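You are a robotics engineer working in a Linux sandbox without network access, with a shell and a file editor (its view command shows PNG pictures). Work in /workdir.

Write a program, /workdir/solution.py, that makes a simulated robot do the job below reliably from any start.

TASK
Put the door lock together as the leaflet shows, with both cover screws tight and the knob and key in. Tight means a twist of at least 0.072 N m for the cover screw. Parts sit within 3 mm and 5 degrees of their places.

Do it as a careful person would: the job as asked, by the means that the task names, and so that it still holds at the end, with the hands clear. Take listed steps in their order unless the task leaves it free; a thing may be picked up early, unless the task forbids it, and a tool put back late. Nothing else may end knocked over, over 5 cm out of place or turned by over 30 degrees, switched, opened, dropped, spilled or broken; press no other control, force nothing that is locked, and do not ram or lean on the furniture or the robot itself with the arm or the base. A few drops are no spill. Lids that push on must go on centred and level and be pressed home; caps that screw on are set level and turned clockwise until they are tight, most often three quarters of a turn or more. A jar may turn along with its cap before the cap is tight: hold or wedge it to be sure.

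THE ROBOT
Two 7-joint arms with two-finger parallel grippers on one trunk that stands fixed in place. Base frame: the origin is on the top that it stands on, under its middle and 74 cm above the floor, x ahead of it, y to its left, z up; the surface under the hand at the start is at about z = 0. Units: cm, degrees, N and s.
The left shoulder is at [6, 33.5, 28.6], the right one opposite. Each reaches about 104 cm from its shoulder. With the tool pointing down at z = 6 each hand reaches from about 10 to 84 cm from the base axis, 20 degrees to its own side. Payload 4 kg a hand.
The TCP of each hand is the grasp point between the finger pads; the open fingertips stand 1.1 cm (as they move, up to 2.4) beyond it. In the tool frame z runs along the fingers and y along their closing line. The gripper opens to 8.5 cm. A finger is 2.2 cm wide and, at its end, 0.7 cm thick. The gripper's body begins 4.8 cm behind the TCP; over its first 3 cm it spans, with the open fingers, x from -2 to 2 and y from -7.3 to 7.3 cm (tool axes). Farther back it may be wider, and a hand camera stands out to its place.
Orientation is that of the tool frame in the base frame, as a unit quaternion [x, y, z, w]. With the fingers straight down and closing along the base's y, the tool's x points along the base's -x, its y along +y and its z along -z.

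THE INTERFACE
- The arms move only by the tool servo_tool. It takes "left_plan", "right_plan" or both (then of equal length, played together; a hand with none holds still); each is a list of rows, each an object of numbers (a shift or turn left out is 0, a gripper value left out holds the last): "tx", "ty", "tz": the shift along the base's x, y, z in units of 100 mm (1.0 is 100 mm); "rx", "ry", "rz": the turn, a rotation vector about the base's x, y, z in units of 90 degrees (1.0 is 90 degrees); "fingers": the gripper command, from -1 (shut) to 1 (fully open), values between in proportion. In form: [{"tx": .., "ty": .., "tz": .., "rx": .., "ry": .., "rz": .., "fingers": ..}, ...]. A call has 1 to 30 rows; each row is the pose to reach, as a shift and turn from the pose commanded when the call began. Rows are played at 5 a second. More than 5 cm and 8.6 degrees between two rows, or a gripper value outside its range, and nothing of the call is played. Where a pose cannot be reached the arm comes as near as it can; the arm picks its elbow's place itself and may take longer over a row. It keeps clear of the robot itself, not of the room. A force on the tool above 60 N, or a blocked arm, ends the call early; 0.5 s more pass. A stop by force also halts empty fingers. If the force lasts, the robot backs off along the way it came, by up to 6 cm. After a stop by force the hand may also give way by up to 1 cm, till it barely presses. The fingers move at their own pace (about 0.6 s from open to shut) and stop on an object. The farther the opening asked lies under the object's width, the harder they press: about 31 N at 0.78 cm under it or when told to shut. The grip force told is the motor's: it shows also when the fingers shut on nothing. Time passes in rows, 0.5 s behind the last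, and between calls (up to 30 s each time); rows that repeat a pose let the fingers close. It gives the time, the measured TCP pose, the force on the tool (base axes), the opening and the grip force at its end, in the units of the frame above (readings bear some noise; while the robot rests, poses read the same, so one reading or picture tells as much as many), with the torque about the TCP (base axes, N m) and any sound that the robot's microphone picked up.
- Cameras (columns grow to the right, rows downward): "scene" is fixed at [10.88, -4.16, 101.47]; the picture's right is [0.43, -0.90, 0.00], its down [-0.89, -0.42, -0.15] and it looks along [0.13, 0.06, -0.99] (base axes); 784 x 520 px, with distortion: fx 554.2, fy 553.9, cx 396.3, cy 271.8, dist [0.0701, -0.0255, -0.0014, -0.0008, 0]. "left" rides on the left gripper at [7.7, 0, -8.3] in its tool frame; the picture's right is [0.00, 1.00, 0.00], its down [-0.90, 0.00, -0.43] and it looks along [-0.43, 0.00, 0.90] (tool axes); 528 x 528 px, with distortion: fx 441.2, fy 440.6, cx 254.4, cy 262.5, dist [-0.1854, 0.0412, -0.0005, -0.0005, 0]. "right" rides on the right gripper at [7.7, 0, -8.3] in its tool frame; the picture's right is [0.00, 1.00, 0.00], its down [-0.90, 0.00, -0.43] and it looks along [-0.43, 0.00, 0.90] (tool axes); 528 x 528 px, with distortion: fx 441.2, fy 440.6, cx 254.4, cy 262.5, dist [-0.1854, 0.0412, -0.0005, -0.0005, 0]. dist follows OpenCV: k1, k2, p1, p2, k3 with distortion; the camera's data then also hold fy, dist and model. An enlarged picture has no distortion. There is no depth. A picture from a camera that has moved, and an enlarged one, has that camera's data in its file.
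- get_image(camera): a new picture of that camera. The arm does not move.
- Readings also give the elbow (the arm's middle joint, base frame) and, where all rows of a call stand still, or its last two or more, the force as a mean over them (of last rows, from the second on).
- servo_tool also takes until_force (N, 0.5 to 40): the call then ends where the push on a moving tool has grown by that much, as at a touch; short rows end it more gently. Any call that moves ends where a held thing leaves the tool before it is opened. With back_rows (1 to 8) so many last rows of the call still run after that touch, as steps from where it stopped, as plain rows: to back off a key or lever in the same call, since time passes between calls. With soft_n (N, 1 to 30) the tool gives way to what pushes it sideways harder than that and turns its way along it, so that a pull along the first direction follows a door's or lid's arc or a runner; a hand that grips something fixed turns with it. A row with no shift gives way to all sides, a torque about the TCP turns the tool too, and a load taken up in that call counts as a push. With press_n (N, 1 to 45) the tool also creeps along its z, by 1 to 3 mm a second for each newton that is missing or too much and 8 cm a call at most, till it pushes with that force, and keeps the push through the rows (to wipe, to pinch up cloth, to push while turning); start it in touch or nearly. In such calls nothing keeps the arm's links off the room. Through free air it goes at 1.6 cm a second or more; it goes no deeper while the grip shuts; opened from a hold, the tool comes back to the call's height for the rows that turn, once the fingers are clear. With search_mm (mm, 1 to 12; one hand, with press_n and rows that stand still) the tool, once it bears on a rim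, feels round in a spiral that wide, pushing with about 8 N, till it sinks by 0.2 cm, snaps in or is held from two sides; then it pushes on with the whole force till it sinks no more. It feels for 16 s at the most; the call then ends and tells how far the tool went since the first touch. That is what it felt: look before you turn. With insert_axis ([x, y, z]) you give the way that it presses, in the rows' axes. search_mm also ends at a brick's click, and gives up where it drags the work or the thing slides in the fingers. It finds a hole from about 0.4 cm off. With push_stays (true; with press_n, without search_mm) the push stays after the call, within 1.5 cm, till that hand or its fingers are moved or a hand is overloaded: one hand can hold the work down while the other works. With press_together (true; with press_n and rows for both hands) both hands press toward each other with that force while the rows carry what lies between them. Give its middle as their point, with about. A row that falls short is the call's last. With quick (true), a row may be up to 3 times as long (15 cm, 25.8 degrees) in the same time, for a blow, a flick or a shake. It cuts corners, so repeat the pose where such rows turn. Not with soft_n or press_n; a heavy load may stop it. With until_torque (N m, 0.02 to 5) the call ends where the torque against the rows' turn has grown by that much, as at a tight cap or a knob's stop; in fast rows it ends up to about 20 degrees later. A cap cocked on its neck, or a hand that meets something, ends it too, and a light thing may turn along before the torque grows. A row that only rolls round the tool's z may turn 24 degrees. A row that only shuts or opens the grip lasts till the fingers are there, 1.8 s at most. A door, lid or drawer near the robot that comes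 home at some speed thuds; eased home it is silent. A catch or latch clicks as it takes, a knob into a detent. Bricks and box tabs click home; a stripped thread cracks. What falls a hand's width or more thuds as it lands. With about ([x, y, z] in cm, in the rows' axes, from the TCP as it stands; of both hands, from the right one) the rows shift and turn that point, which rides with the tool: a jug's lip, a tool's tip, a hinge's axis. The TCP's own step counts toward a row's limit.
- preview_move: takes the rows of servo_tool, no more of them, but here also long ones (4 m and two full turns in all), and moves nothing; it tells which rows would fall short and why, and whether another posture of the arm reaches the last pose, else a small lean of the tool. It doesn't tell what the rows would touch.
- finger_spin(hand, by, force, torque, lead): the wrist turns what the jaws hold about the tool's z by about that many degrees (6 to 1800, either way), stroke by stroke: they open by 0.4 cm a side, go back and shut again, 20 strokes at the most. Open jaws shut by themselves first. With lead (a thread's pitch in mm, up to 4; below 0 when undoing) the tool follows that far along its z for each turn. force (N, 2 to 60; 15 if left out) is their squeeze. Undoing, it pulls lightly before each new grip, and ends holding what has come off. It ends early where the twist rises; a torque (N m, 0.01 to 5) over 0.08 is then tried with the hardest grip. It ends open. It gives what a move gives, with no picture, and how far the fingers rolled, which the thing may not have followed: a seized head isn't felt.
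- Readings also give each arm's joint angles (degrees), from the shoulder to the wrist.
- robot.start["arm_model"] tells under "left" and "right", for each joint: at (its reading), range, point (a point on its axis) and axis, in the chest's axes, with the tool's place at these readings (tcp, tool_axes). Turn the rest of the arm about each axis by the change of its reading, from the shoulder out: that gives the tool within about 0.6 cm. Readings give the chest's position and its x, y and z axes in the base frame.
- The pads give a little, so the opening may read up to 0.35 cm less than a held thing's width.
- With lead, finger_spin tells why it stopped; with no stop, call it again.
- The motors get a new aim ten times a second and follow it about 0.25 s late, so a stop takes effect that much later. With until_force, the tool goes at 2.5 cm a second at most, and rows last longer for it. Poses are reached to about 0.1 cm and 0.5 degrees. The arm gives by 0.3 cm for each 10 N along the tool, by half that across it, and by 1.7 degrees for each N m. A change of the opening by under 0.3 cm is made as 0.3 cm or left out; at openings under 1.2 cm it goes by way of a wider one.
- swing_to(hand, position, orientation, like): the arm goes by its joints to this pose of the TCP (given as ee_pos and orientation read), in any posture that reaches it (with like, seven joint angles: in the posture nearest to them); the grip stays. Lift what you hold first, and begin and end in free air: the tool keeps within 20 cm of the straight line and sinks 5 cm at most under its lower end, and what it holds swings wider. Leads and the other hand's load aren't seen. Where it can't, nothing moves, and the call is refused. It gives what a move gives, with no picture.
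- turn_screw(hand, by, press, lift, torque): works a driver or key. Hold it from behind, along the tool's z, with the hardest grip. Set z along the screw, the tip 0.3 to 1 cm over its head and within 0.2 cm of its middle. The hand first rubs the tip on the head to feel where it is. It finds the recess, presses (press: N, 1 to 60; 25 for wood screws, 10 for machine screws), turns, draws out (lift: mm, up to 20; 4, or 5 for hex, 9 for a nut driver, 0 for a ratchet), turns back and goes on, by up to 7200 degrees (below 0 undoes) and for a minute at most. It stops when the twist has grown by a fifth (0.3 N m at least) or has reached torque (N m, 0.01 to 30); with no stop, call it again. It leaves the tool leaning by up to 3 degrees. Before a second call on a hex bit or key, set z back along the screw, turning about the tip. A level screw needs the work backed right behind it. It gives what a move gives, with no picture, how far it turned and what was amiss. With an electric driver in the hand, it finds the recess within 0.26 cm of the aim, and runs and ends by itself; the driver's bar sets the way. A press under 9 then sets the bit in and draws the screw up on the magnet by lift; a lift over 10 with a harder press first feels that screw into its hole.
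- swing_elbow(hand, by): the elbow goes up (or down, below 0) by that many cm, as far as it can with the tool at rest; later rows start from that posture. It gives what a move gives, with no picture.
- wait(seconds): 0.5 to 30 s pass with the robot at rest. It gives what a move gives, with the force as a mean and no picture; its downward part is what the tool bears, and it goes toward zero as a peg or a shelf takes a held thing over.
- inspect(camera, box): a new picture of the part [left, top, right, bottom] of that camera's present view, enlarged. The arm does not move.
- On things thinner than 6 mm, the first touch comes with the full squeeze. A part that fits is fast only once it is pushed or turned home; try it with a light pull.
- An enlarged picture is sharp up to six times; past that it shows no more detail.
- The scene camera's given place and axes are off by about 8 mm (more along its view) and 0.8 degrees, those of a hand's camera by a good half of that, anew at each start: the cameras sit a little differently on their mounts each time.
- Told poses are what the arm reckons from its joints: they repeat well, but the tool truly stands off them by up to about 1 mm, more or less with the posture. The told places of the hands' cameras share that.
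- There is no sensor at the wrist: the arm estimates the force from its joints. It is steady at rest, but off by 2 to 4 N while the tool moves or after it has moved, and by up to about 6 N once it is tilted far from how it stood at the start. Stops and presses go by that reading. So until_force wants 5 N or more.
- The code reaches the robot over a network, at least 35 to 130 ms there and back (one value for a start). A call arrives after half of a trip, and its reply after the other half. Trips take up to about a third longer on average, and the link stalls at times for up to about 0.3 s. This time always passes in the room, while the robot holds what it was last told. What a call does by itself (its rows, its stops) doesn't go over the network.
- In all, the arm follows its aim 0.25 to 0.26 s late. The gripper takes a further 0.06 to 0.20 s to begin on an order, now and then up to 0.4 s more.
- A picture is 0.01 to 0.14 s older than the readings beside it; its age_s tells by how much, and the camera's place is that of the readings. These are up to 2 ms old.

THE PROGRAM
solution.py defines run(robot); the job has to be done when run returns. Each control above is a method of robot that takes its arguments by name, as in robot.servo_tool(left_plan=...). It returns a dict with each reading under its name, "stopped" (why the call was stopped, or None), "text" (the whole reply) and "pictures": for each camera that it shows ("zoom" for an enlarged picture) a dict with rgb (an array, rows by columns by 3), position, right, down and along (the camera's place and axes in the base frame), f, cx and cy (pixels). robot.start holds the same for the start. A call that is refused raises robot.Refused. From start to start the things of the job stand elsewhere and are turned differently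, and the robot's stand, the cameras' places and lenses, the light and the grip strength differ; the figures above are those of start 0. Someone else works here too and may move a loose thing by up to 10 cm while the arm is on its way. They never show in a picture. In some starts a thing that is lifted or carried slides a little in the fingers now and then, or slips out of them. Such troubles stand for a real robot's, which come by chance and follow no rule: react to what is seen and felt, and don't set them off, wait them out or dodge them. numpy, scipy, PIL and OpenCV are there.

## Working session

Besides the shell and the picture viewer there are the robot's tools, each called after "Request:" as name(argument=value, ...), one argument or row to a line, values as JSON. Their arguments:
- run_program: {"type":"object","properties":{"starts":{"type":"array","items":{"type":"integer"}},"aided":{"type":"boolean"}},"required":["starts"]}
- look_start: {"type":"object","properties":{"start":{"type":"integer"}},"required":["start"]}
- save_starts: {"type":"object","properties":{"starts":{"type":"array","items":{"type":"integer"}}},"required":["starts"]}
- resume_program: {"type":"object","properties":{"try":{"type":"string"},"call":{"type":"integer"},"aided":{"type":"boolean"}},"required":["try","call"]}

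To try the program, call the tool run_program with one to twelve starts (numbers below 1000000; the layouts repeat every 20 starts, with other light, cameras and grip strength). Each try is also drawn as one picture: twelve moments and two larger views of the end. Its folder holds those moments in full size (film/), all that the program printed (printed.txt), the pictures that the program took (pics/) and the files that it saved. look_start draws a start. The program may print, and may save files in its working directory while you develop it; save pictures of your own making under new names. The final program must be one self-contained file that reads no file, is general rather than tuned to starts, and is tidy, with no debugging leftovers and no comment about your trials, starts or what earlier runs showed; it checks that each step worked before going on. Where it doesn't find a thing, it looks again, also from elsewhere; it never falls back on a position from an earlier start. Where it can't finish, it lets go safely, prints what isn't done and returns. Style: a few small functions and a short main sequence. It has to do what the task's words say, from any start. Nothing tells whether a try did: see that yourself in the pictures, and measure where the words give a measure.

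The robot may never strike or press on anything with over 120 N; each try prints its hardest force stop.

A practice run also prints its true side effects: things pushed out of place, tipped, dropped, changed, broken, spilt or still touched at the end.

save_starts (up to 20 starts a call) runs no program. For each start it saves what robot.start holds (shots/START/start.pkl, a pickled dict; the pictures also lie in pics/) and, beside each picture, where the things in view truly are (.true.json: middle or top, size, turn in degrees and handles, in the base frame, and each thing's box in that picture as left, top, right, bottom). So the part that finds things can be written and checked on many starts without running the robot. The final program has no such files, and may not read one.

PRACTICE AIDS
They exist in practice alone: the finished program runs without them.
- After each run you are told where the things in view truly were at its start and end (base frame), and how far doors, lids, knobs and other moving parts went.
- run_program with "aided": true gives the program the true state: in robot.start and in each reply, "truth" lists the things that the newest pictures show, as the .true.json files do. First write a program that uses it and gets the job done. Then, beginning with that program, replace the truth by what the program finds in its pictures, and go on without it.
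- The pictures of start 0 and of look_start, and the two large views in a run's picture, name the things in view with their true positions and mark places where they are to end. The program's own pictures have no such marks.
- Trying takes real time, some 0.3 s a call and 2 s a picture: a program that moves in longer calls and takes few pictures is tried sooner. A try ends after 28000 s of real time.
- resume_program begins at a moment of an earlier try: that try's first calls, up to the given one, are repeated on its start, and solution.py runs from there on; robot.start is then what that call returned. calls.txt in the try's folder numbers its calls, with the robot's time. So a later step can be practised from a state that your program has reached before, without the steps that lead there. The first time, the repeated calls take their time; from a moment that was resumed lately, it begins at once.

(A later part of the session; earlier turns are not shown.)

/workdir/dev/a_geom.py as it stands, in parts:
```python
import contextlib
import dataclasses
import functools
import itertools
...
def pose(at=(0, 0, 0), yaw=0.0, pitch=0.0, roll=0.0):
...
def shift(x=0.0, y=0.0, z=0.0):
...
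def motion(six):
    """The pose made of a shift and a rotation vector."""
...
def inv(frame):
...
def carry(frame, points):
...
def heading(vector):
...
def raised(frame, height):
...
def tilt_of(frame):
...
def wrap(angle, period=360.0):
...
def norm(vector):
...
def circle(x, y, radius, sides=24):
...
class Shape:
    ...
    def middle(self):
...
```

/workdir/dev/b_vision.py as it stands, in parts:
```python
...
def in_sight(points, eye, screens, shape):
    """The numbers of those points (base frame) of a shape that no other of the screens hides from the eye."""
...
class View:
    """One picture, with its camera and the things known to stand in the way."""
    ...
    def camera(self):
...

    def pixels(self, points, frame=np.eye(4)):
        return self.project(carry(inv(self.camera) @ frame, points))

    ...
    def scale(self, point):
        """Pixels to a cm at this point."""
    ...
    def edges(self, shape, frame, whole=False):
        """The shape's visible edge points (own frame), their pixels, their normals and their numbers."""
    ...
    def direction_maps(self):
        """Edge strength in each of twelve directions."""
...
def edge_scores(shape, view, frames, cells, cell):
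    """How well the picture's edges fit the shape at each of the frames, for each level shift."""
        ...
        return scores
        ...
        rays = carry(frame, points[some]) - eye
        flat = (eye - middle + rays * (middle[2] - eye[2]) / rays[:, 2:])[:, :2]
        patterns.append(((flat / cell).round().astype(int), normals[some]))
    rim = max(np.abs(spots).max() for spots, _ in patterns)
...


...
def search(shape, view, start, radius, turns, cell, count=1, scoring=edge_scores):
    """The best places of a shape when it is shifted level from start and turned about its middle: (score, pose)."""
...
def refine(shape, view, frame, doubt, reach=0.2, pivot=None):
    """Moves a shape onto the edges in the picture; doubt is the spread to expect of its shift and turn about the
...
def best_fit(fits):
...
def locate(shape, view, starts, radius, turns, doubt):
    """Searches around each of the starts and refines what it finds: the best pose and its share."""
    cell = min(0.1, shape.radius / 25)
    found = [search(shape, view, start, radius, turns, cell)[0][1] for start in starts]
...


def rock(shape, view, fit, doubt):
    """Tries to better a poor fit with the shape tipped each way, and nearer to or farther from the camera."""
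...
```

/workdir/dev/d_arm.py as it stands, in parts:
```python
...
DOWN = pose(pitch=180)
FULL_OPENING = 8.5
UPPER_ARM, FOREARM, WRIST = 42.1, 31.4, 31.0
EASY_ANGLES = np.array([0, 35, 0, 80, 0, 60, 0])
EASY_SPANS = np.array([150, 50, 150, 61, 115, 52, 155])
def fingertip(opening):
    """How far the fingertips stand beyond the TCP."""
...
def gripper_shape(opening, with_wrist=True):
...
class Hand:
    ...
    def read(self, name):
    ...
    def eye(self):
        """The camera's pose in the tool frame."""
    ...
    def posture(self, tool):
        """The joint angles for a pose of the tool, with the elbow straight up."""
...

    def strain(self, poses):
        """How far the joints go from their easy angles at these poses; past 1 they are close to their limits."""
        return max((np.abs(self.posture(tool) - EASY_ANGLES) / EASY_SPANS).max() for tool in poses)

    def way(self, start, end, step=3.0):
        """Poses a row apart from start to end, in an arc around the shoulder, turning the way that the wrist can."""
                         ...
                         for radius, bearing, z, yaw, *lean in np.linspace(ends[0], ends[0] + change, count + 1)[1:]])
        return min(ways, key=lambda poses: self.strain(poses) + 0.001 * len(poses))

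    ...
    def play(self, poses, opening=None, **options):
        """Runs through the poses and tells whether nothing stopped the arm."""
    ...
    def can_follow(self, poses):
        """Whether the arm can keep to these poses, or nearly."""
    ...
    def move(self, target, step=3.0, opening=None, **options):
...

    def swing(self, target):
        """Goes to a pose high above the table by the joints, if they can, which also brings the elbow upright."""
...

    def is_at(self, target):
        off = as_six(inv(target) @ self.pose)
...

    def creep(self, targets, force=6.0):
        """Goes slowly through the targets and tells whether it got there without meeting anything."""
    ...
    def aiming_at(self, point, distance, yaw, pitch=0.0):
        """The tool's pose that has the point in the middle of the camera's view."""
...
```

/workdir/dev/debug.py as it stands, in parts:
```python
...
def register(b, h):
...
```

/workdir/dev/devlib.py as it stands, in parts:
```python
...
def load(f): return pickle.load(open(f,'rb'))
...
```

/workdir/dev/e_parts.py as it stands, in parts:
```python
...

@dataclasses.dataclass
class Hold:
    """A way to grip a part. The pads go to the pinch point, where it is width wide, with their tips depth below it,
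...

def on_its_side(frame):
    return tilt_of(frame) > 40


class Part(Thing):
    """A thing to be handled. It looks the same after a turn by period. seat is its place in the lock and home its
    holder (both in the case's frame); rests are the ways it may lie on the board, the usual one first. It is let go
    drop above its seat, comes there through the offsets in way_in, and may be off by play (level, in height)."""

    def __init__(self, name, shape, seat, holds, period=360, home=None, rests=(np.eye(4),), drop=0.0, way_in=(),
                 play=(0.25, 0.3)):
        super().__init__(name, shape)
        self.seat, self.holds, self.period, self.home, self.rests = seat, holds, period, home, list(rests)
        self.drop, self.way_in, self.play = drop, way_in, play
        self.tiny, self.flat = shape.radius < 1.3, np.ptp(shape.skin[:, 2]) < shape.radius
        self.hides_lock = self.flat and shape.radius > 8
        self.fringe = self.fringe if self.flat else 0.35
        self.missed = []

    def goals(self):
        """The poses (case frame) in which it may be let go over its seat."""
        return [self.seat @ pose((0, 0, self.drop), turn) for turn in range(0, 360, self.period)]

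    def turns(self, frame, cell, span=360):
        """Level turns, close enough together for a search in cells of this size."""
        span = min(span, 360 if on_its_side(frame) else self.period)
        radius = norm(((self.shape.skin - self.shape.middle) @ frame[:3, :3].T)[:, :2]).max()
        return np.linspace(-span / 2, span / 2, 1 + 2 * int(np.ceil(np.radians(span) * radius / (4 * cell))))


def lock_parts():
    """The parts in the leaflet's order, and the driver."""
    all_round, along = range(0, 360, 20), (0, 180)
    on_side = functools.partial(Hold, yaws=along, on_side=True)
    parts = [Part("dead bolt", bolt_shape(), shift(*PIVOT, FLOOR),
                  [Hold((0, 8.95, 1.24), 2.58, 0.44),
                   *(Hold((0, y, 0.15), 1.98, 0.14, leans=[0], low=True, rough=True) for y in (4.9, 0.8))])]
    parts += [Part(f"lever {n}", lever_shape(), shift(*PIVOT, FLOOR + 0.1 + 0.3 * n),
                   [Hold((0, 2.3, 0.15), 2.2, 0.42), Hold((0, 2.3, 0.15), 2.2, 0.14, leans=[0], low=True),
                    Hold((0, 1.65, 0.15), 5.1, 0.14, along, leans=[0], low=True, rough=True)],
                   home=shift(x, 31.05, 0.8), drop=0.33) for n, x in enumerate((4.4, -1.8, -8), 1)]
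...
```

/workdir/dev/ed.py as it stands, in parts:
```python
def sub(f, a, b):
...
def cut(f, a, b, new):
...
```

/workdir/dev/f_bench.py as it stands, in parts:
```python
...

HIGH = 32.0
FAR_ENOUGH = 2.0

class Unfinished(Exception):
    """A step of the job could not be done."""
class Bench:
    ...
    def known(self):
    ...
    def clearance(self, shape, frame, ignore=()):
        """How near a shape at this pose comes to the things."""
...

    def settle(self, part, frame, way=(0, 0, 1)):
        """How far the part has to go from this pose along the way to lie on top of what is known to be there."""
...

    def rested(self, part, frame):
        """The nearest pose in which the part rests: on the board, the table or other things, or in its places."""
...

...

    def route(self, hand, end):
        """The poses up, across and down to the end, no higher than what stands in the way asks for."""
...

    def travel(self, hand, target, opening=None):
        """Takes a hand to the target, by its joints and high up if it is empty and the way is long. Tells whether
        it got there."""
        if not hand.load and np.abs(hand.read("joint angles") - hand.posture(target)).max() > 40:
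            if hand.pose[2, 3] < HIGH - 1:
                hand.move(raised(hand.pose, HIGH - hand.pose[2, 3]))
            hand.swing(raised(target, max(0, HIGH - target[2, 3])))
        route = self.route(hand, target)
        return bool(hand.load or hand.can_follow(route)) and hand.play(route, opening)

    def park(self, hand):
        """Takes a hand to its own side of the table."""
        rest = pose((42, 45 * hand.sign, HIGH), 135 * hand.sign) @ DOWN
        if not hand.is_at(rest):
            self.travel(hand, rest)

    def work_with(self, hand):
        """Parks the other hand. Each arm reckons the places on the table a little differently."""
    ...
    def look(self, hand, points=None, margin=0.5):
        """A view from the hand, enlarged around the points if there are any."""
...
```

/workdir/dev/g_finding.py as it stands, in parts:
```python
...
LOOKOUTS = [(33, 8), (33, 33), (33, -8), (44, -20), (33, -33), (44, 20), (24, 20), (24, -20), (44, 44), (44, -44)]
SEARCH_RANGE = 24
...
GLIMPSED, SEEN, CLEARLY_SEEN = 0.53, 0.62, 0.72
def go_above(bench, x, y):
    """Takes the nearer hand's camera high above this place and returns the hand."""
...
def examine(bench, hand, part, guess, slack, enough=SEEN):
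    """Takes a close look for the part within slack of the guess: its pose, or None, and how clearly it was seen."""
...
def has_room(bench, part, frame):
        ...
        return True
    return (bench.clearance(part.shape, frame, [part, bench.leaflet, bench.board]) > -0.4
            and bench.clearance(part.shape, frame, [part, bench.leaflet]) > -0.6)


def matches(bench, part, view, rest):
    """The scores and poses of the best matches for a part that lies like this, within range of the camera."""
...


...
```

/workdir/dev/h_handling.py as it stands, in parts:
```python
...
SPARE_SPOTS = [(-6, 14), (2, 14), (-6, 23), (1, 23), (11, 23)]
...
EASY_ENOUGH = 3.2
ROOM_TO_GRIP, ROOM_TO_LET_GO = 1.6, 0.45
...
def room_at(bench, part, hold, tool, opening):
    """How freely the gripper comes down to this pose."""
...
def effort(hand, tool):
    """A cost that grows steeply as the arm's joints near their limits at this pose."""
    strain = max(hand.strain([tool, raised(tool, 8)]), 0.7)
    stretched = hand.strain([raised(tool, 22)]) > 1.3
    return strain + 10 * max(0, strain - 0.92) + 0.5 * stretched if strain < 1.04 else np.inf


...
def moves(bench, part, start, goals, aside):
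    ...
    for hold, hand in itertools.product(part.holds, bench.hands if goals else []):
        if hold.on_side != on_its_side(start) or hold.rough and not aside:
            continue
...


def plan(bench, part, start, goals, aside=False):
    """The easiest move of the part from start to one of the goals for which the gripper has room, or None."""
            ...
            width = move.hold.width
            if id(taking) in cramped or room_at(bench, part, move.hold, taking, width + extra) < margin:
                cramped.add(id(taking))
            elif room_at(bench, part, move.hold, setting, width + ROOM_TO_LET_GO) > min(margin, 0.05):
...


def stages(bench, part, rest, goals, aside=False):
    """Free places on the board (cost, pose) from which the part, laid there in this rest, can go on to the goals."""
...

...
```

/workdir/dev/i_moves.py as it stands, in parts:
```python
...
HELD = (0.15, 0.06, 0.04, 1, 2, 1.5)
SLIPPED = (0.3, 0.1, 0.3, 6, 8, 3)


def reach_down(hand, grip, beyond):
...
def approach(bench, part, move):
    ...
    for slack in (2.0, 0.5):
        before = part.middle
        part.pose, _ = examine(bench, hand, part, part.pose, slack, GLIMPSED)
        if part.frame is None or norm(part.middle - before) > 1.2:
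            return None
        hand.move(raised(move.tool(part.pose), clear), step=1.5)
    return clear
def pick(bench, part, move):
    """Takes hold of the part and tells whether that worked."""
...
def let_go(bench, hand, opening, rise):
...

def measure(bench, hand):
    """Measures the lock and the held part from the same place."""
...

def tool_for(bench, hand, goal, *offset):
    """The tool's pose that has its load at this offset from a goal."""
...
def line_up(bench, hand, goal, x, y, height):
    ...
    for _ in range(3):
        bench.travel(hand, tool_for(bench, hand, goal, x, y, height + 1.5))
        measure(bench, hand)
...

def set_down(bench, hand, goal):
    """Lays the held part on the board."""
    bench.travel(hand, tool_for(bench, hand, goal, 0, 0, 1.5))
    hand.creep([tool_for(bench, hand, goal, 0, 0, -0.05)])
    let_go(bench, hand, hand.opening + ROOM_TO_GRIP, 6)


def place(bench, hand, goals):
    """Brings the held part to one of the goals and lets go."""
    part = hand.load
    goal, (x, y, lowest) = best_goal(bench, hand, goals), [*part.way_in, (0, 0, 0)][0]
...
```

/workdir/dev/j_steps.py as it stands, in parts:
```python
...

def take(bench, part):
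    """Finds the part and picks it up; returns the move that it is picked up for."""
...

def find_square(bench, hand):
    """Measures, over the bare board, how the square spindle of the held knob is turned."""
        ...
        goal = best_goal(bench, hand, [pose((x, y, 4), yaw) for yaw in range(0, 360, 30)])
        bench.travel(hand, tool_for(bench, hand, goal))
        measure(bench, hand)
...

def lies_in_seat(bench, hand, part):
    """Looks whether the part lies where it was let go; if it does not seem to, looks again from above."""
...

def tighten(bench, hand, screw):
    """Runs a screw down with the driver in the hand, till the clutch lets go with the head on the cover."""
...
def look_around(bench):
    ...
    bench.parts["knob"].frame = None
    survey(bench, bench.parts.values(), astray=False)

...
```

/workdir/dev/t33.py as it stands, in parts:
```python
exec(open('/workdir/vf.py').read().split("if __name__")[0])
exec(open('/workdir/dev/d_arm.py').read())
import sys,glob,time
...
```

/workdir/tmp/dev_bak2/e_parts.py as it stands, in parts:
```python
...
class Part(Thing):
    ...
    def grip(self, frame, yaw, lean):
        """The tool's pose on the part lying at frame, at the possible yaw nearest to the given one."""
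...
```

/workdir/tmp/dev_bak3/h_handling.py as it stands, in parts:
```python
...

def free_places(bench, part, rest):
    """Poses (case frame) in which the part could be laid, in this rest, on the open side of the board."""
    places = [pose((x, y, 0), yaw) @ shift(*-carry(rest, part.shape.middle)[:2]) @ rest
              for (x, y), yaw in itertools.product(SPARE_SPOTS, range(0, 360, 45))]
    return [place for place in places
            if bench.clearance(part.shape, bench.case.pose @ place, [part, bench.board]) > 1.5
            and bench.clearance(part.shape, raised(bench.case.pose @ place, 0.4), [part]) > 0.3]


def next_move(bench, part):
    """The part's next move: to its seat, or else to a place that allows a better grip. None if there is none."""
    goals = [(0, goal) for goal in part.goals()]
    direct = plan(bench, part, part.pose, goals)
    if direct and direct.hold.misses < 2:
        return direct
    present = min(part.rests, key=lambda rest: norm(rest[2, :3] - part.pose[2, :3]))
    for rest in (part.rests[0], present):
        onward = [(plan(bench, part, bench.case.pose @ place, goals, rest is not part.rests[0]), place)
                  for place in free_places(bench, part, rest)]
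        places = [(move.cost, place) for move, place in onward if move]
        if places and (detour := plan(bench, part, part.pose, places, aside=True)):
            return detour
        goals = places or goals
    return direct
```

View /workdir/tmp/m.png

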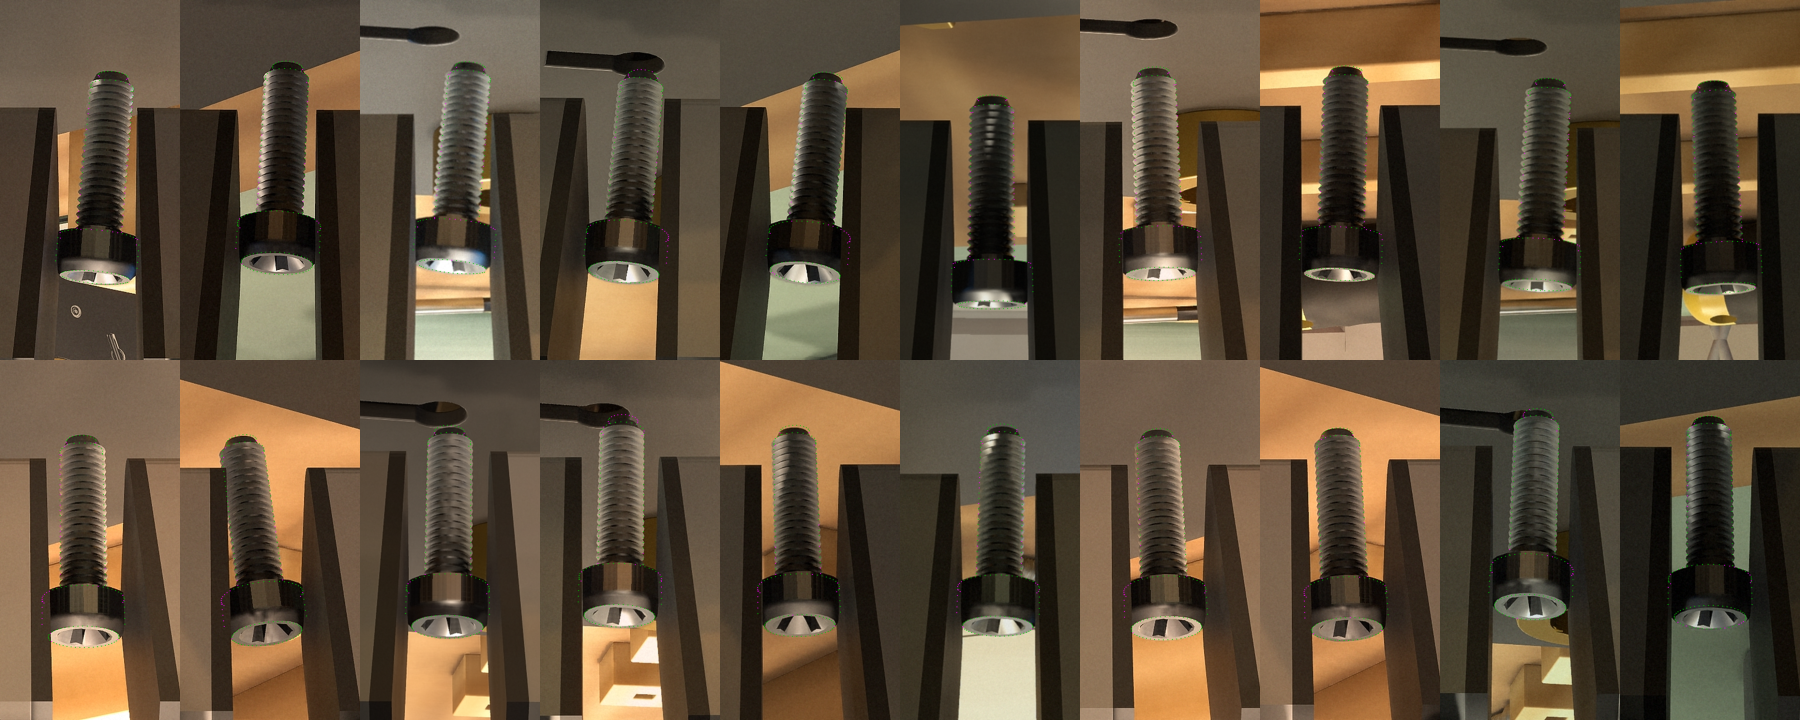

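```bash
cd /workdir/dev && cat ed.py && cat > /tmp/e1.py <<'E'
exec(open('/workdir/dev/ed.py').read())
sub('a_geom.py',"import contextlib\n","import contextlib\nimport copy\n")
# vision
sub('b_vision.py','''    def pixels(self, points, frame=np.eye(4)):''','''    def turned_by(self, frame):
        """The same picture in a world that is moved by this frame and has nothing in the way."""
        other = copy.copy(self)
        other.told, other.screens = frame @ self.told, []
        return other

    def ignore_known_edges(self):
        """Wipes the edges of the things that are known to be there from what later searches go by."""
        unknown = np.ones(self.rgb.shape[:2], np.uint8)
        for shape, place, _ in self.screens:
            radius = round(0.16 * self.scale(place[:3, 3]))
            for pixel in self.edges(shape, place)[1].round().astype(int).tolist():
                cv2.circle(unknown, pixel, radius, 0, -1)
        self.by_direction = [strength * unknown for strength in self.direction_maps()]

    def pixels(self, points, frame=np.eye(4)):''')
sub('b_vision.py','''        flat = (eye - middle + rays * (middle[2] - eye[2]) / rays[:, 2:])[:, :2]
''','''        flat = np.clip((eye - middle + rays * (middle[2] - eye[2]) / np.minimum(rays[:, 2:], -0.1))[:, :2], -20, 20)
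''')
sub('b_vision.py','''def rock(shape''','''def locate_face_on(shape, view, frame, radius, turns, doubt):
    """Like locate, but searches across the line of sight and turns about it; the doubt is in the camera's axes."""
    upright = pose(roll=180) @ inv(view.camera)
    view = view.turned_by(upright)
    found, share = best_fit(locate(shape, view, [upright @ frame], radius, [turn], doubt) for turn in turns)
    return inv(upright) @ found, share


def rock(shape''')
sub('b_vision.py',"cell = min(0.1, shape.radius / 25)","cell = min(0.1, shape.radius / 25)")
# arm
sub('d_arm.py','''    def strain(self, poses):
        """How far the joints go from their easy angles at these poses; past 1 they are close to their limits."""
        return max((np.abs(self.posture(tool) - EASY_ANGLES) / EASY_SPANS).max() for tool in poses)
''','''    def strains(self, poses):
        """How far each joint goes from its easy angle at these poses; past 1 it is close to its limit."""
        return (np.abs([self.posture(tool) - EASY_ANGLES for tool in poses]) / EASY_SPANS).max(axis=0)
''')
sub('d_arm.py',"key=lambda poses: self.strain(poses) + 0.001 * len(poses))","key=lambda poses: np.maximum(self.strains(poses), 0.8).sum() + 0.001 * len(poses))")
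cut('d_arm.py','    def swing(self, target):','    def is_at(self','''    def swing_above(self, target):
        """Goes by the joints, if they can, to an easy pose high above the target, with the elbow upright."""
        if self.pose[2, 3] < HIGH - 1:
            self.move(raised(self.pose, HIGH - self.pose[2, 3]))
        inward = (self.shoulder - target[:3, 3]) * (1, 1, 0)
        above = min((shift(*share * inward) @ raised(target, max(0, HIGH - target[2, 3])) for share in (0, 0.1, 0.2, 0.3)),
                    key=lambda tool: max(self.strains([tool]).max(), 0.95))
        with contextlib.suppress(self.robot.Refused):
            self.reading = self.robot.swing_to(hand=self.side, position=above[:3, 3].tolist(),
                                               orientation=Rotation.from_matrix(above[:3, :3]).as_quat().tolist(),
                                               like=self.posture(above).tolist())

''')
sub('d_arm.py',"FULL_OPENING = 8.5\n","FULL_OPENING, HIGH = 8.5, 32.0\n")
sub('f_bench.py',"HIGH = 32.0\n","")
cut('f_bench.py','    def travel(self','    def park(self','''    def travel(self, hand, target, opening=None):
        """Takes a hand to the target and tells whether it got there. Where the arm cannot follow the direct way, or
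        has far to go with an empty hand, it goes by its joints, high up."""
        far = not hand.load and np.abs(hand.read("joint angles") - hand.posture(target)).max() > 40
        if far or not hand.can_follow(route := self.route(hand, target)):
            hand.swing_above(target)
            if not hand.can_follow(route := self.route(hand, target)):
                return False
        return hand.play(route, opening)

    def bring(self, hand, target):
        """Takes a hand with its load to the target."""
        if not (self.travel(hand, target) or self.travel(hand, target)):
            raise Unfinished(f"the arm cannot bring the {hand.load.name} to its place")

''')
sub('h_handling.py','''    strain = max(hand.strain([tool, raised(tool, 8)]), 0.7)
    stretched = hand.strain([raised(tool, 22)]) > 1.3
''','''    strain = max(*hand.strains([tool, raised(tool, 8)]), 0.7)
    stretched = max(hand.strains([raised(tool, 22)])) > 1.3
''')
# measuring
sub('i_moves.py',"SLIPPED = (0.3, 0.1, 0.3, 6, 8, 3)\n","SLIPPED = (0.3, 0.1, 0.3, 6, 8, 3)\nFACE_ON = (0.1, 0.1, 0.02, 0.3, 0.3, 3)\n")
cut('i_moves.py','def measure(bench, hand):','def tool_for(','''def fit_in_fingers(hand, view):
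    """The pose of the held part, which may have slid or tipped in the fingers, and the share of edges met."""
    part = hand.load
    if part.tiny:
        return locate_face_on(part.shape, view, part.pose, 0.5, range(-9, 10, 3), FACE_ON)
    pivot = hand.pose @ shift(*carry(part.frame, hand.hold.pinch))
    freedom = np.array([1, 1, 1, 1, 1, 1 if part.period == 360 else 0.05])
    found, share = best_fit(refine(part.shape, view, part.pose, HELD * freedom, reach, pivot) for reach in (0.12, 0.3))
    if share > 0.7:
        return found, share
    slides = itertools.product((-0.3, 0, 0.3), [0], (0, 0.4), (-12, 0, 12) if part.period == 360 else [0],
                               (-10, 0, 10), [0])
    starts = [pivot @ motion(slide) @ inv(pivot) @ found for slide in slides]
    slid = best_fit(refine(part.shape, view, start, SLIPPED * freedom, 0.3, pivot) for start in starts)
    return slid if slid[1] > share + 0.15 else (found, share)


def measure(bench, hand):
    """Measures the lock and the held part from the same place."""
    part = hand.load
    if not part.hides_lock:
        register(bench, hand)
    found, share = fit_in_fingers(hand, bench.look(hand, part.skin, 0.8))
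    if share > 0.4:
        part.pose = found


''')
sub('i_moves.py',"        bench.travel(hand, tool_for(bench, hand, goal, x, y, height + 1.5))","        bench.bring(hand, tool_for(bench, hand, goal, x, y, height + 1.5))")
sub('i_moves.py',"    bench.travel(hand, tool_for(bench, hand, goal, 0, 0, 1.5))","    bench.bring(hand, tool_for(bench, hand, goal, 0, 0, 1.5))")
sub('j_steps.py',"        bench.travel(hand, tool_for(bench, hand, goal))","        bench.bring(hand, tool_for(bench, hand, goal))")
E
python3 /tmp/e1.py && grep -n "strain(\|swing(" *.py | grep -v "^t[0-9]\|^exp" ; grep -h "examine lever" ../runs/035_*/log.txt | awk '{print $4, $(NF-5)}' | sort | uniq -c | awk '$3>0.7 && $3<1.7' | awk '{printf "%s:%s(%s) ", $2,$3,$1}'
```

```text
def sub(f, a, b):
    f = '/workdir/dev/' + f; s = open(f).read(); assert s.count(a) == 1, (f, s.count(a), a); open(f, 'w').write(s.replace(a, b))
def cut(f, a, b, new):
    f = '/workdir/dev/' + f; s = open(f).read(); i = s.index(a); j = s.index(b, i + 1) if b else len(s); open(f, 'w').write(s[:i] + new + s[j:])
k1.py:13:            s=[min(h.strain([pose((c[0],c[1],z),y)@DOWN]) for y in range(0,360,45)) for h in H]
1:0.81(1) 1:0.84(3) 1:0.85(2) 1:0.86(5) 1:0.87(3) 1:0.88(5) 1:0.89(1) 1:0.90(3) 1:0.92(1) 2:0.79(2) 2:0.80(8) 2:0.82(1) 2:0.83(1) 2:0.84(1) 2:0.85(3) 2:0.86(3) 2:0.87(3) 2:0.88(6) 2:0.89(5) 2:0.90(3) 2:0.91(2) 2:0.92(1) 2:0.93(2) 2:0.94(1) 2:0.95(1) 2:0.97(1) 2:0.98(1) 2:1.03(4) 2:1.04(4) 2:1.05(1) 2:1.08(1) 2:1.09(1) 2:1.10(1) 2:1.11(1) 2:1.15(1) 2:1.16(3) 2:1.17(1) 2:1.19(1) 2:1.20(1) 2:1.27(1) 2:1.53(1) 3:0.82(1) 3:0.83(1) 3:0.84(1) 3:0.85(3) 3:0.86(1) 3:0.88(3) 3:0.90(2) 3:0.91(1) 3:0.92(1) 3:0.94(1) 3:0.96(1) 3:1.36(1) 3:1.45(2) 3:1.46(2) 3:1.47(1) 3:1.48(2) 
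```

```bash
cd /workdir/dev && cat > /tmp/e2.py <<'E'
exec(open('/workdir/dev/ed.py').read())
cut('e_parts.py','@dataclasses.dataclass\nclass Hold:','class Part(Thing):','''def on_its_side(frame):
    return tilt_of(frame) > 40


@dataclasses.dataclass
class Hold:
    """A way to grip a part. The pads go to the pinch point, where it is width wide, with their tips depth below it
    and their middle off it by off_centre. The yaws count from the part's x axis, and the hand tilts with the part;
    or they count from another axis, which has to lie level, and the hand stays plumb. For a low hold the fingertips
    feel for the ground. A rough hold serves only to move the part to a better place."""
    pinch: tuple
    width: float
    depth: float
    yaws: tuple = (90, 270)
    leans: tuple = (0, 10, -10, 20, -20, 30, -30)
    axis: int = 0
    off_centre: float = 0.0
    low: bool = False
    rough: bool = False

    def suits(self, frame):
        return (not on_its_side(frame), abs(frame[2, 1]) < 0.2, on_its_side(frame))[self.axis]

    def fits(self, opening):
        return opening > 0.12 and (self.rough or -0.6 < opening - self.width < 0.3)

    def headings(self, frame):
        return heading(frame[:, self.axis]) + np.array(self.yaws)

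    def tool(self, frame, yaw, lean):
        """The tool's pose on the part lying at frame, at the possible yaw nearest to the given one."""
        yaw = min(self.headings(frame), key=lambda other: abs(wrap(other - yaw)))
        base = pose(carry(frame, self.pinch), yaw) if self.axis else frame @ pose(self.pinch, yaw - heading(frame[:, 0]))
        sin, cos = np.sin(np.radians(abs(lean))), np.cos(np.radians(lean))
        from_corner = min(1.1, self.depth / (sin + cos if self.low and lean else max(2.5 * sin, 0.01)))
        from_tip = (self.depth - from_corner * sin) / cos
        return base @ pose(pitch=lean) @ DOWN @ shift(np.sign(lean) * (1.1 - from_corner) + self.off_centre, 0,
                                                      from_tip - fingertip(self.width))


''')
sub('e_parts.py',"on_side = functools.partial(Hold, yaws=along, on_side=True)","on_side = functools.partial(Hold, yaws=along, axis=2)\n    by_the_ends = [Hold((0, 1.65, 0.15), 5.1, depth, leans=[0], axis=1, off_centre=off, rough=True)\n                   for depth in (0.45, 0.05, -0.2) for off in (0, -0.6, 0.6)]")
sub('e_parts.py',"Hold((0, 1.65, 0.15), 5.1, 0.14, along, leans=[0], low=True, rough=True)],","Hold((0, 1.65, 0.15), 5.1, 0.14, along, leans=[0], low=True, rough=True), *by_the_ends],")

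sub('h_handling.py',"if hold.on_side != on_its_side(start) or hold.rough and not aside:","if not hold.suits(start) or hold.rough and not aside:")
sub('h_handling.py','''            if id(taking) in cramped or room_at(bench, part, move.hold, taking, width + extra) < margin:
''','''            if (id(taking) in cramped or room_at(bench, part, move.hold, taking, width + extra) < margin
                    or room_at(bench, part, move.hold, taking, width - 0.3) < -0.1):
''')
cut('h_handling.py','def stages(','',"""def free_places(bench, part, rest):
    \"\"\"Places on the board (case frame) with room for the part to lie in this rest.\"\"\"
    for (x, y), yaw in itertools.product(SPARE_SPOTS, range(0, 360, 45)):
        place = pose((x, y, 0), yaw) @ shift(*-carry(rest, part.shape.middle)[:2]) @ rest
        frame = bench.case.pose @ place
        if (bench.clearance(part.shape, frame, [part, bench.board]) > 1.5
                and bench.clearance(part.shape, raised(frame, 0.4), [part]) > 0.3):
            yield place


def stages(bench, part, rest, goals, aside=False):
    \"\"\"Free places (cost, pose) from which the part, laid there in this rest, can go on to the goals.\"\"\"
    return [(move.cost, place) for place in (free_places(bench, part, rest) if goals else [])
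            if (move := plan(bench, part, bench.case.pose @ place, goals, aside))]


def next_move(bench, part):
    \"\"\"The part's next move: to its seat, or else to a place that allows a better grip. None if there is none.\"\"\"
    goals = [(0, goal) for goal in part.goals()]
    direct = plan(bench, part, part.pose, goals)
    if direct and direct.cost < EASY_ENOUGH:
        return direct
    present = min(part.rests, key=lambda rest: norm(rest[2, :3] - part.pose[2, :3]))
    onward = stages(bench, part, present, goals) or stages(bench, part, part.rests[0], goals)
    anywhere = [(2, place) for place in free_places(bench, part, raised(part.pose, 0.3 - part.skin[:, 2].min()))]
    detour = (plan(bench, part, part.pose, onward, aside=True)
              or plan(bench, part, part.pose, stages(bench, part, present, onward, aside=True), aside=True)
              or plan(bench, part, part.pose, anywhere, aside=True))
    return min(filter(None, (direct, detour)), key=lambda move: move.cost, default=None)
""")

sub('g_finding.py','''    return (bench.clearance(part.shape, frame, [part, bench.leaflet, bench.board]) > -0.4
            and bench.clearance(part.shape, frame, [part, bench.leaflet]) > -0.6)
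''','''    return (bench.clearance(part.shape, frame, [part, bench.leaflet, bench.board]) > -0.4
            and bench.settle(part, frame, [bench.board]) < 0.7)
''')
cut('g_finding.py','def matches(','',"""def matches(bench, part, view, rest, reach):
    \"\"\"The scores and poses of the best matches for a part that lies like this, within reach below the camera.\"\"\"
    cell, found = min(0.2, 0.1 + 0.02 * part.shape.radius), []
    tall = np.ptp(carry(rest, part.shape.skin)[:, 2]) > 1.2 * part.shape.radius
    tiles = 3 if tall and reach > 12 else 1
    for tile in itertools.product((2 * np.arange(tiles) + 1 - tiles) * reach / tiles, repeat=2):
        offset = view.camera[:2, 3] + tile - carry(rest, part.shape.middle)[:2]
        found += search(part.shape, view, shift(*offset, bench.case.pose[2, 3]) @ rest, reach / tiles,
                        part.turns(rest, cell), cell, reach // 2 // tiles ** 2 + 1,
                        colour_scores if part.tiny else edge_scores)
    return [(score, frame) for score, frame in found if score > (0.55 if part.tiny else 0.15)]


def ways_to_lie(part, astray):
    \"\"\"The poses to try for a part, each with how far from the camera. A part that has gone astray may lie on any
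    side, on top of other things or, if it is flat, against them.\"\"\"
    rests = part.rests + [raised(rest, 2) for rest in part.rests] if astray else part.rests[:1]
    if part.name == "dead bolt":
        rests += [pose((0, 0, -1), roll=12), pose((0, 0, 1.2), roll=-15)]
    leaning = itertools.product((1, 3), range(-75, 76, 25), (-20, 0, 20)) if astray and part.flat else []
    return ([(rest, SEARCH_RANGE) for rest in rests]
            + [(pose((0, 0, z), 0, pitch, roll) @ shift(*-part.shape.middle), 10) for z, pitch, roll in leaning])


def candidates(bench, part, view, astray):
    \"\"\"Likely poses of a part, the best first and one for each place.\"\"\"
    eye, places = view.camera[:3, 3], []
    found = [fit for rest, reach in ways_to_lie(part, astray) for fit in matches(bench, part, view, rest, reach)]
    if part.home is not None and norm((bench.case.pose @ part.home)[:2, 3] - eye[:2]) < SEARCH_RANGE:
        yield bench.case.pose @ part.home
    for _, frame in sorted(found, key=lambda fit: -fit[0]):
        ray = eye - carry(frame, part.shape.middle)
        height = bench.settle(part, frame, way=ray / ray[2])
        frame = shift(*height * ray / ray[2]) @ frame
        skin = carry(frame, part.shape.skin)
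        if (abs(height) < 1.3 and all(norm(skin - other).max() > 0.3 for other in places)
                and len(in_sight(skin, eye, view.screens, part.shape)) > 0.4 * len(skin)):
            places.append(skin)
            yield frame


def is_a_twin(bench, part, frame, doubt=0.15):
    \"\"\"Whether what was seen at this pose, with this doubt of its height, is another part that looks the same.\"\"\"
    offs = [thing.middle - carry(frame, part.shape.middle) for thing in bench.known() if thing is not part]
    return any(norm(off[:2]) < 0.5 and abs(off[2]) < doubt for off in offs)


def pick_out(bench, hand, part, picture, astray):
    \"\"\"Examines the likely places of a part in the hand's picture: the pose that is borne out best, or None.\"\"\"
    best, view = (None, 0.0), View(picture, hand.mount, bench.screens(hand))
    view.ignore_known_edges()
    for guess in itertools.islice(candidates(bench, part, view, astray), 8 if astray else 4):
        sighting = examine(bench, hand, part, guess, 0.8)
        if sighting[1] > best[1] and not is_a_twin(bench, part, sighting[0], 1.0):
            best = sighting
        if best[1] > (0.85 if astray and part.flat else CLEARLY_SEEN):
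            break
    return best[0]


def survey(bench):
    \"\"\"Looks over the table from one place after another till all parts are found, or no place is left.\"\"\"
    for x, y in LOOKOUTS:
        if missing := [part for part in bench.parts.values() if part.frame is None]:
            hand = go_above(bench, x, y)
            picture = hand.picture()
            for part in missing:
                part.pose = pick_out(bench, hand, part, picture, astray=False)


def look_closely(bench, hand, part, guess):
    \"\"\"Looks for a part at this pose from near by, from up to three sides: its pose, or None.\"\"\"
    middle = carry(guess, part.shape.middle)
    views = [hand.aiming_at(middle, distance, heading(middle - hand.shoulder) + 180 + hand.sign * turn, 10)
             for distance in (21, 28, 36) for turn in (-90, 90, 0)]
    free = [tool for tool in views
            if max(hand.strains([tool])) < 1 and bench.clearance(gripper_shape(FULL_OPENING), tool) > 1.5]
    for tool in free[:3]:
        bench.travel(hand, tool, FULL_OPENING)
        register(bench, hand)
        found, _ = examine(bench, hand, part, guess, 1.0)
        if found is not None and not is_a_twin(bench, part, found):
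            return found
    return None


def look_for(bench, part, lookouts):
    \"\"\"Finds a part that has gone astray, from one place after another.\"\"\"
    for x, y in lookouts:
        hand = go_above(bench, x, y)
        found = pick_out(bench, hand, part, hand.picture(), astray=True)
        part.pose = look_closely(bench, hand, part, found) if found is not None and part.flat else found
        if part.frame is not None:
            return
    raise Unfinished(f"the {part.name} was not found")
""")
cut('f_bench.py','    def settle(self','    def rested(','''    def settle(self, part, frame, below=None, way=(0, 0, 1)):
        """How far the part has to go from this pose along the way to lie on top of the things below it."""
        middle, low, high = carry(frame, part.shape.middle), -4.0, 4.0
        core = middle + (carry(frame, part.shape.skin) - middle) * (0.7, 0.7, 1)
        below = below or [self.case, self.board, *(other for other in self.parts.values() if other.flat)]
        screens = [(thing.shape, thing.pose, -0.01) for thing in below if thing.frame is not None]
        while high - low > 0.03:
            height = (low + high) / 2
            free = in_sight(core + height * np.array(way), middle + (0, 0, 500), screens, part.shape)
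            low, high = (low, height) if len(free) == len(core) else (height, high)
        return high

''')
sub('i_moves.py','''        before = part.middle
        part.pose, _ = examine(bench, hand, part, part.pose, slack, GLIMPSED)
        if part.frame is None or norm(part.middle - before) > 1.2:
            return None
''','''        middle, tilt = part.middle, tilt_of(part.pose)
        found, _ = examine(bench, hand, part, part.pose, slack, GLIMPSED)
        part.pose = None if found is None or is_a_twin(bench, part, found) else found
        if part.frame is None or norm(part.middle - middle) > 1.2 or abs(tilt_of(found) - tilt) > 15:
            return None
''')
cut('i_moves.py','def set_down(','def place(','''def set_down(bench, hand, goal):
    """Lays the held part on the board."""
    part = hand.load
    bench.bring(hand, tool_for(bench, hand, goal, 0, 0, 1.5))
    hand.creep([tool_for(bench, hand, goal, 0, 0, -0.3 if hand.hold.rough else -0.05)])
    let_go(bench, hand, hand.opening + ROOM_TO_GRIP, 6)
    part.pose = bench.rested(part, part.pose)


''')
cut('j_steps.py','def take(','def find_square(','''def places_around(bench, spot, turn=0):
    """Where to look from for a part last seen at this spot, with another order for each turn."""
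    near = spot[:2] + np.roll([(0, 0), *circle(0, 0, 6, 3)], -turn, axis=0)
    return [*near[:3], bench.case.middle[:2], *np.roll(LOOKOUTS, -turn, axis=0)]


def take(bench, part):
    """Finds the part and picks it up; returns the move that it is picked up for."""
    lookouts = LOOKOUTS
    for attempt in range(10):
        if part.frame is None:
            look_for(bench, part, lookouts)
        lookouts = places_around(bench, part.middle, attempt)
        if not (move := next_move(bench, part)):
            part.frame = None
            continue
        bench.work_with(move.hand)
        if part.hides_lock:
            bench.travel(move.hand, raised(bench.case.pose @ move.goal @ inv(part.pose) @ move.tool(part.pose), 2))
            register(bench, move.hand)
        if pick(bench, part, move):
            return move
    raise Unfinished(f"the {part.name} could not be picked up")


def find_fallen(bench, hand):
    """Finds the part that has left the hand: in its seat, if it fell there, or else wherever it lies."""
    part, seat = hand.load, bench.case.pose @ hand.load.seat
    spot, over_seat = part.middle, norm((part.pose - seat)[:2, 3]) < 2
    let_go(bench, hand, hand.hold.width + ROOM_TO_GRIP, 2)
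    part.frame = None
    if over_seat:
        part.pose = look_closely(bench, hand, part, seat)
    if part.frame is None:
        look_for(bench, part, places_around(bench, spot))


''')
cut('j_steps.py','def lies_in_seat(','def tighten(','''def check_seat(bench, hand, part):
    """Looks where the part lies that has just been let go; if it does not seem to be in its seat, looks again."""
    expected = part.frame
    register(bench, hand)
    part.pose, _ = examine(bench, hand, part, bench.case.pose @ expected, 0.5)
    if part.frame is None or not is_at(bench, part, part.seat):
        part.frame = None
        part.pose = look_closely(bench, hand, part, bench.case.pose @ expected)


def fit(bench, part):
    """Brings a part to its seat, by way of a new grip if need be, and sees that it lies there."""
    for _ in range(10):
        move = take(bench, part)
        try:
            if norm((move.goal - part.seat)[:2, 3]) > 1:
                set_down(bench, move.hand, move.goal)
                continue
            if part.name == "knob":
                find_square(bench, move.hand)
            place(bench, move.hand, part.goals())
            check_seat(bench, move.hand, part)
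        except Dropped:
            find_fallen(bench, move.hand)
        if part.frame is not None and is_at(bench, part, part.seat):
            part.frame = part.seat
            return
    raise Unfinished(f"the {part.name} could not be fitted")


''')
sub('j_steps.py',"survey(bench, bench.parts.values(), astray=False)","survey(bench)")
E
python3 /tmp/e2.py && cd .. && ./build.sh debug.py exp11.py && cat dev/t10.py | head -30
```

```text
1790 ../solution.py
exec(open('/workdir/dev/devlib.py').read())
import time
def layout(k):
    T=truths(k); b=Bench(FakeRobot(k)); key=[t for t in T if t['name']=='door key'][0]['centre']
    b.lay_out(shift(round(key[0]-13.7),round((key[1]-4)*2)/2,1)); n=1
    for t in T:
        nm={'dead bolt':'dead bolt','spring latch':'latch','latch follower':'follower','door knob':'knob','cover screw':'screw'}.get(t['name'])
        if not nm: continue
        if nm=='screw': nm=f'screw {n}'; n+=1
        p=b.parts[nm]; R=pose(yaw=t['yaw']+90)@p.rests[0]; c=np.array(t['centre'])
        p.pose=shift(*(c-carry(R,p.shape.middle)))@R
        if nm!='dead bolt': p.pose=p.rested(p.pose,1.0)
        elif t['tilt']>2: p.pose=raised(p.pose,.5)
    return b
if __name__=='__main__':
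  for k in range(20):
    b=layout(k); o=[]; t=time.time()
    for p in b.parts.values():
        if p.frame is None: continue
        try:
            h,yaw,lean,w=plan(b,p,p.seats()); T=p.grip(p.pose,yaw,lean)
            o.append(f"{p.name[:2]}:{h.side[0]}{lean or ''}{'!' if w<p.width+1 else ''}/{effort(h,T):.2f}".replace('/0.70','').replace('/0.','/'))
        except Unfinished: o.append(p.name[:3]+':NONE')
        p.frame=p.seat
    print(k,' '.join(o),round(time.time()-t))
```

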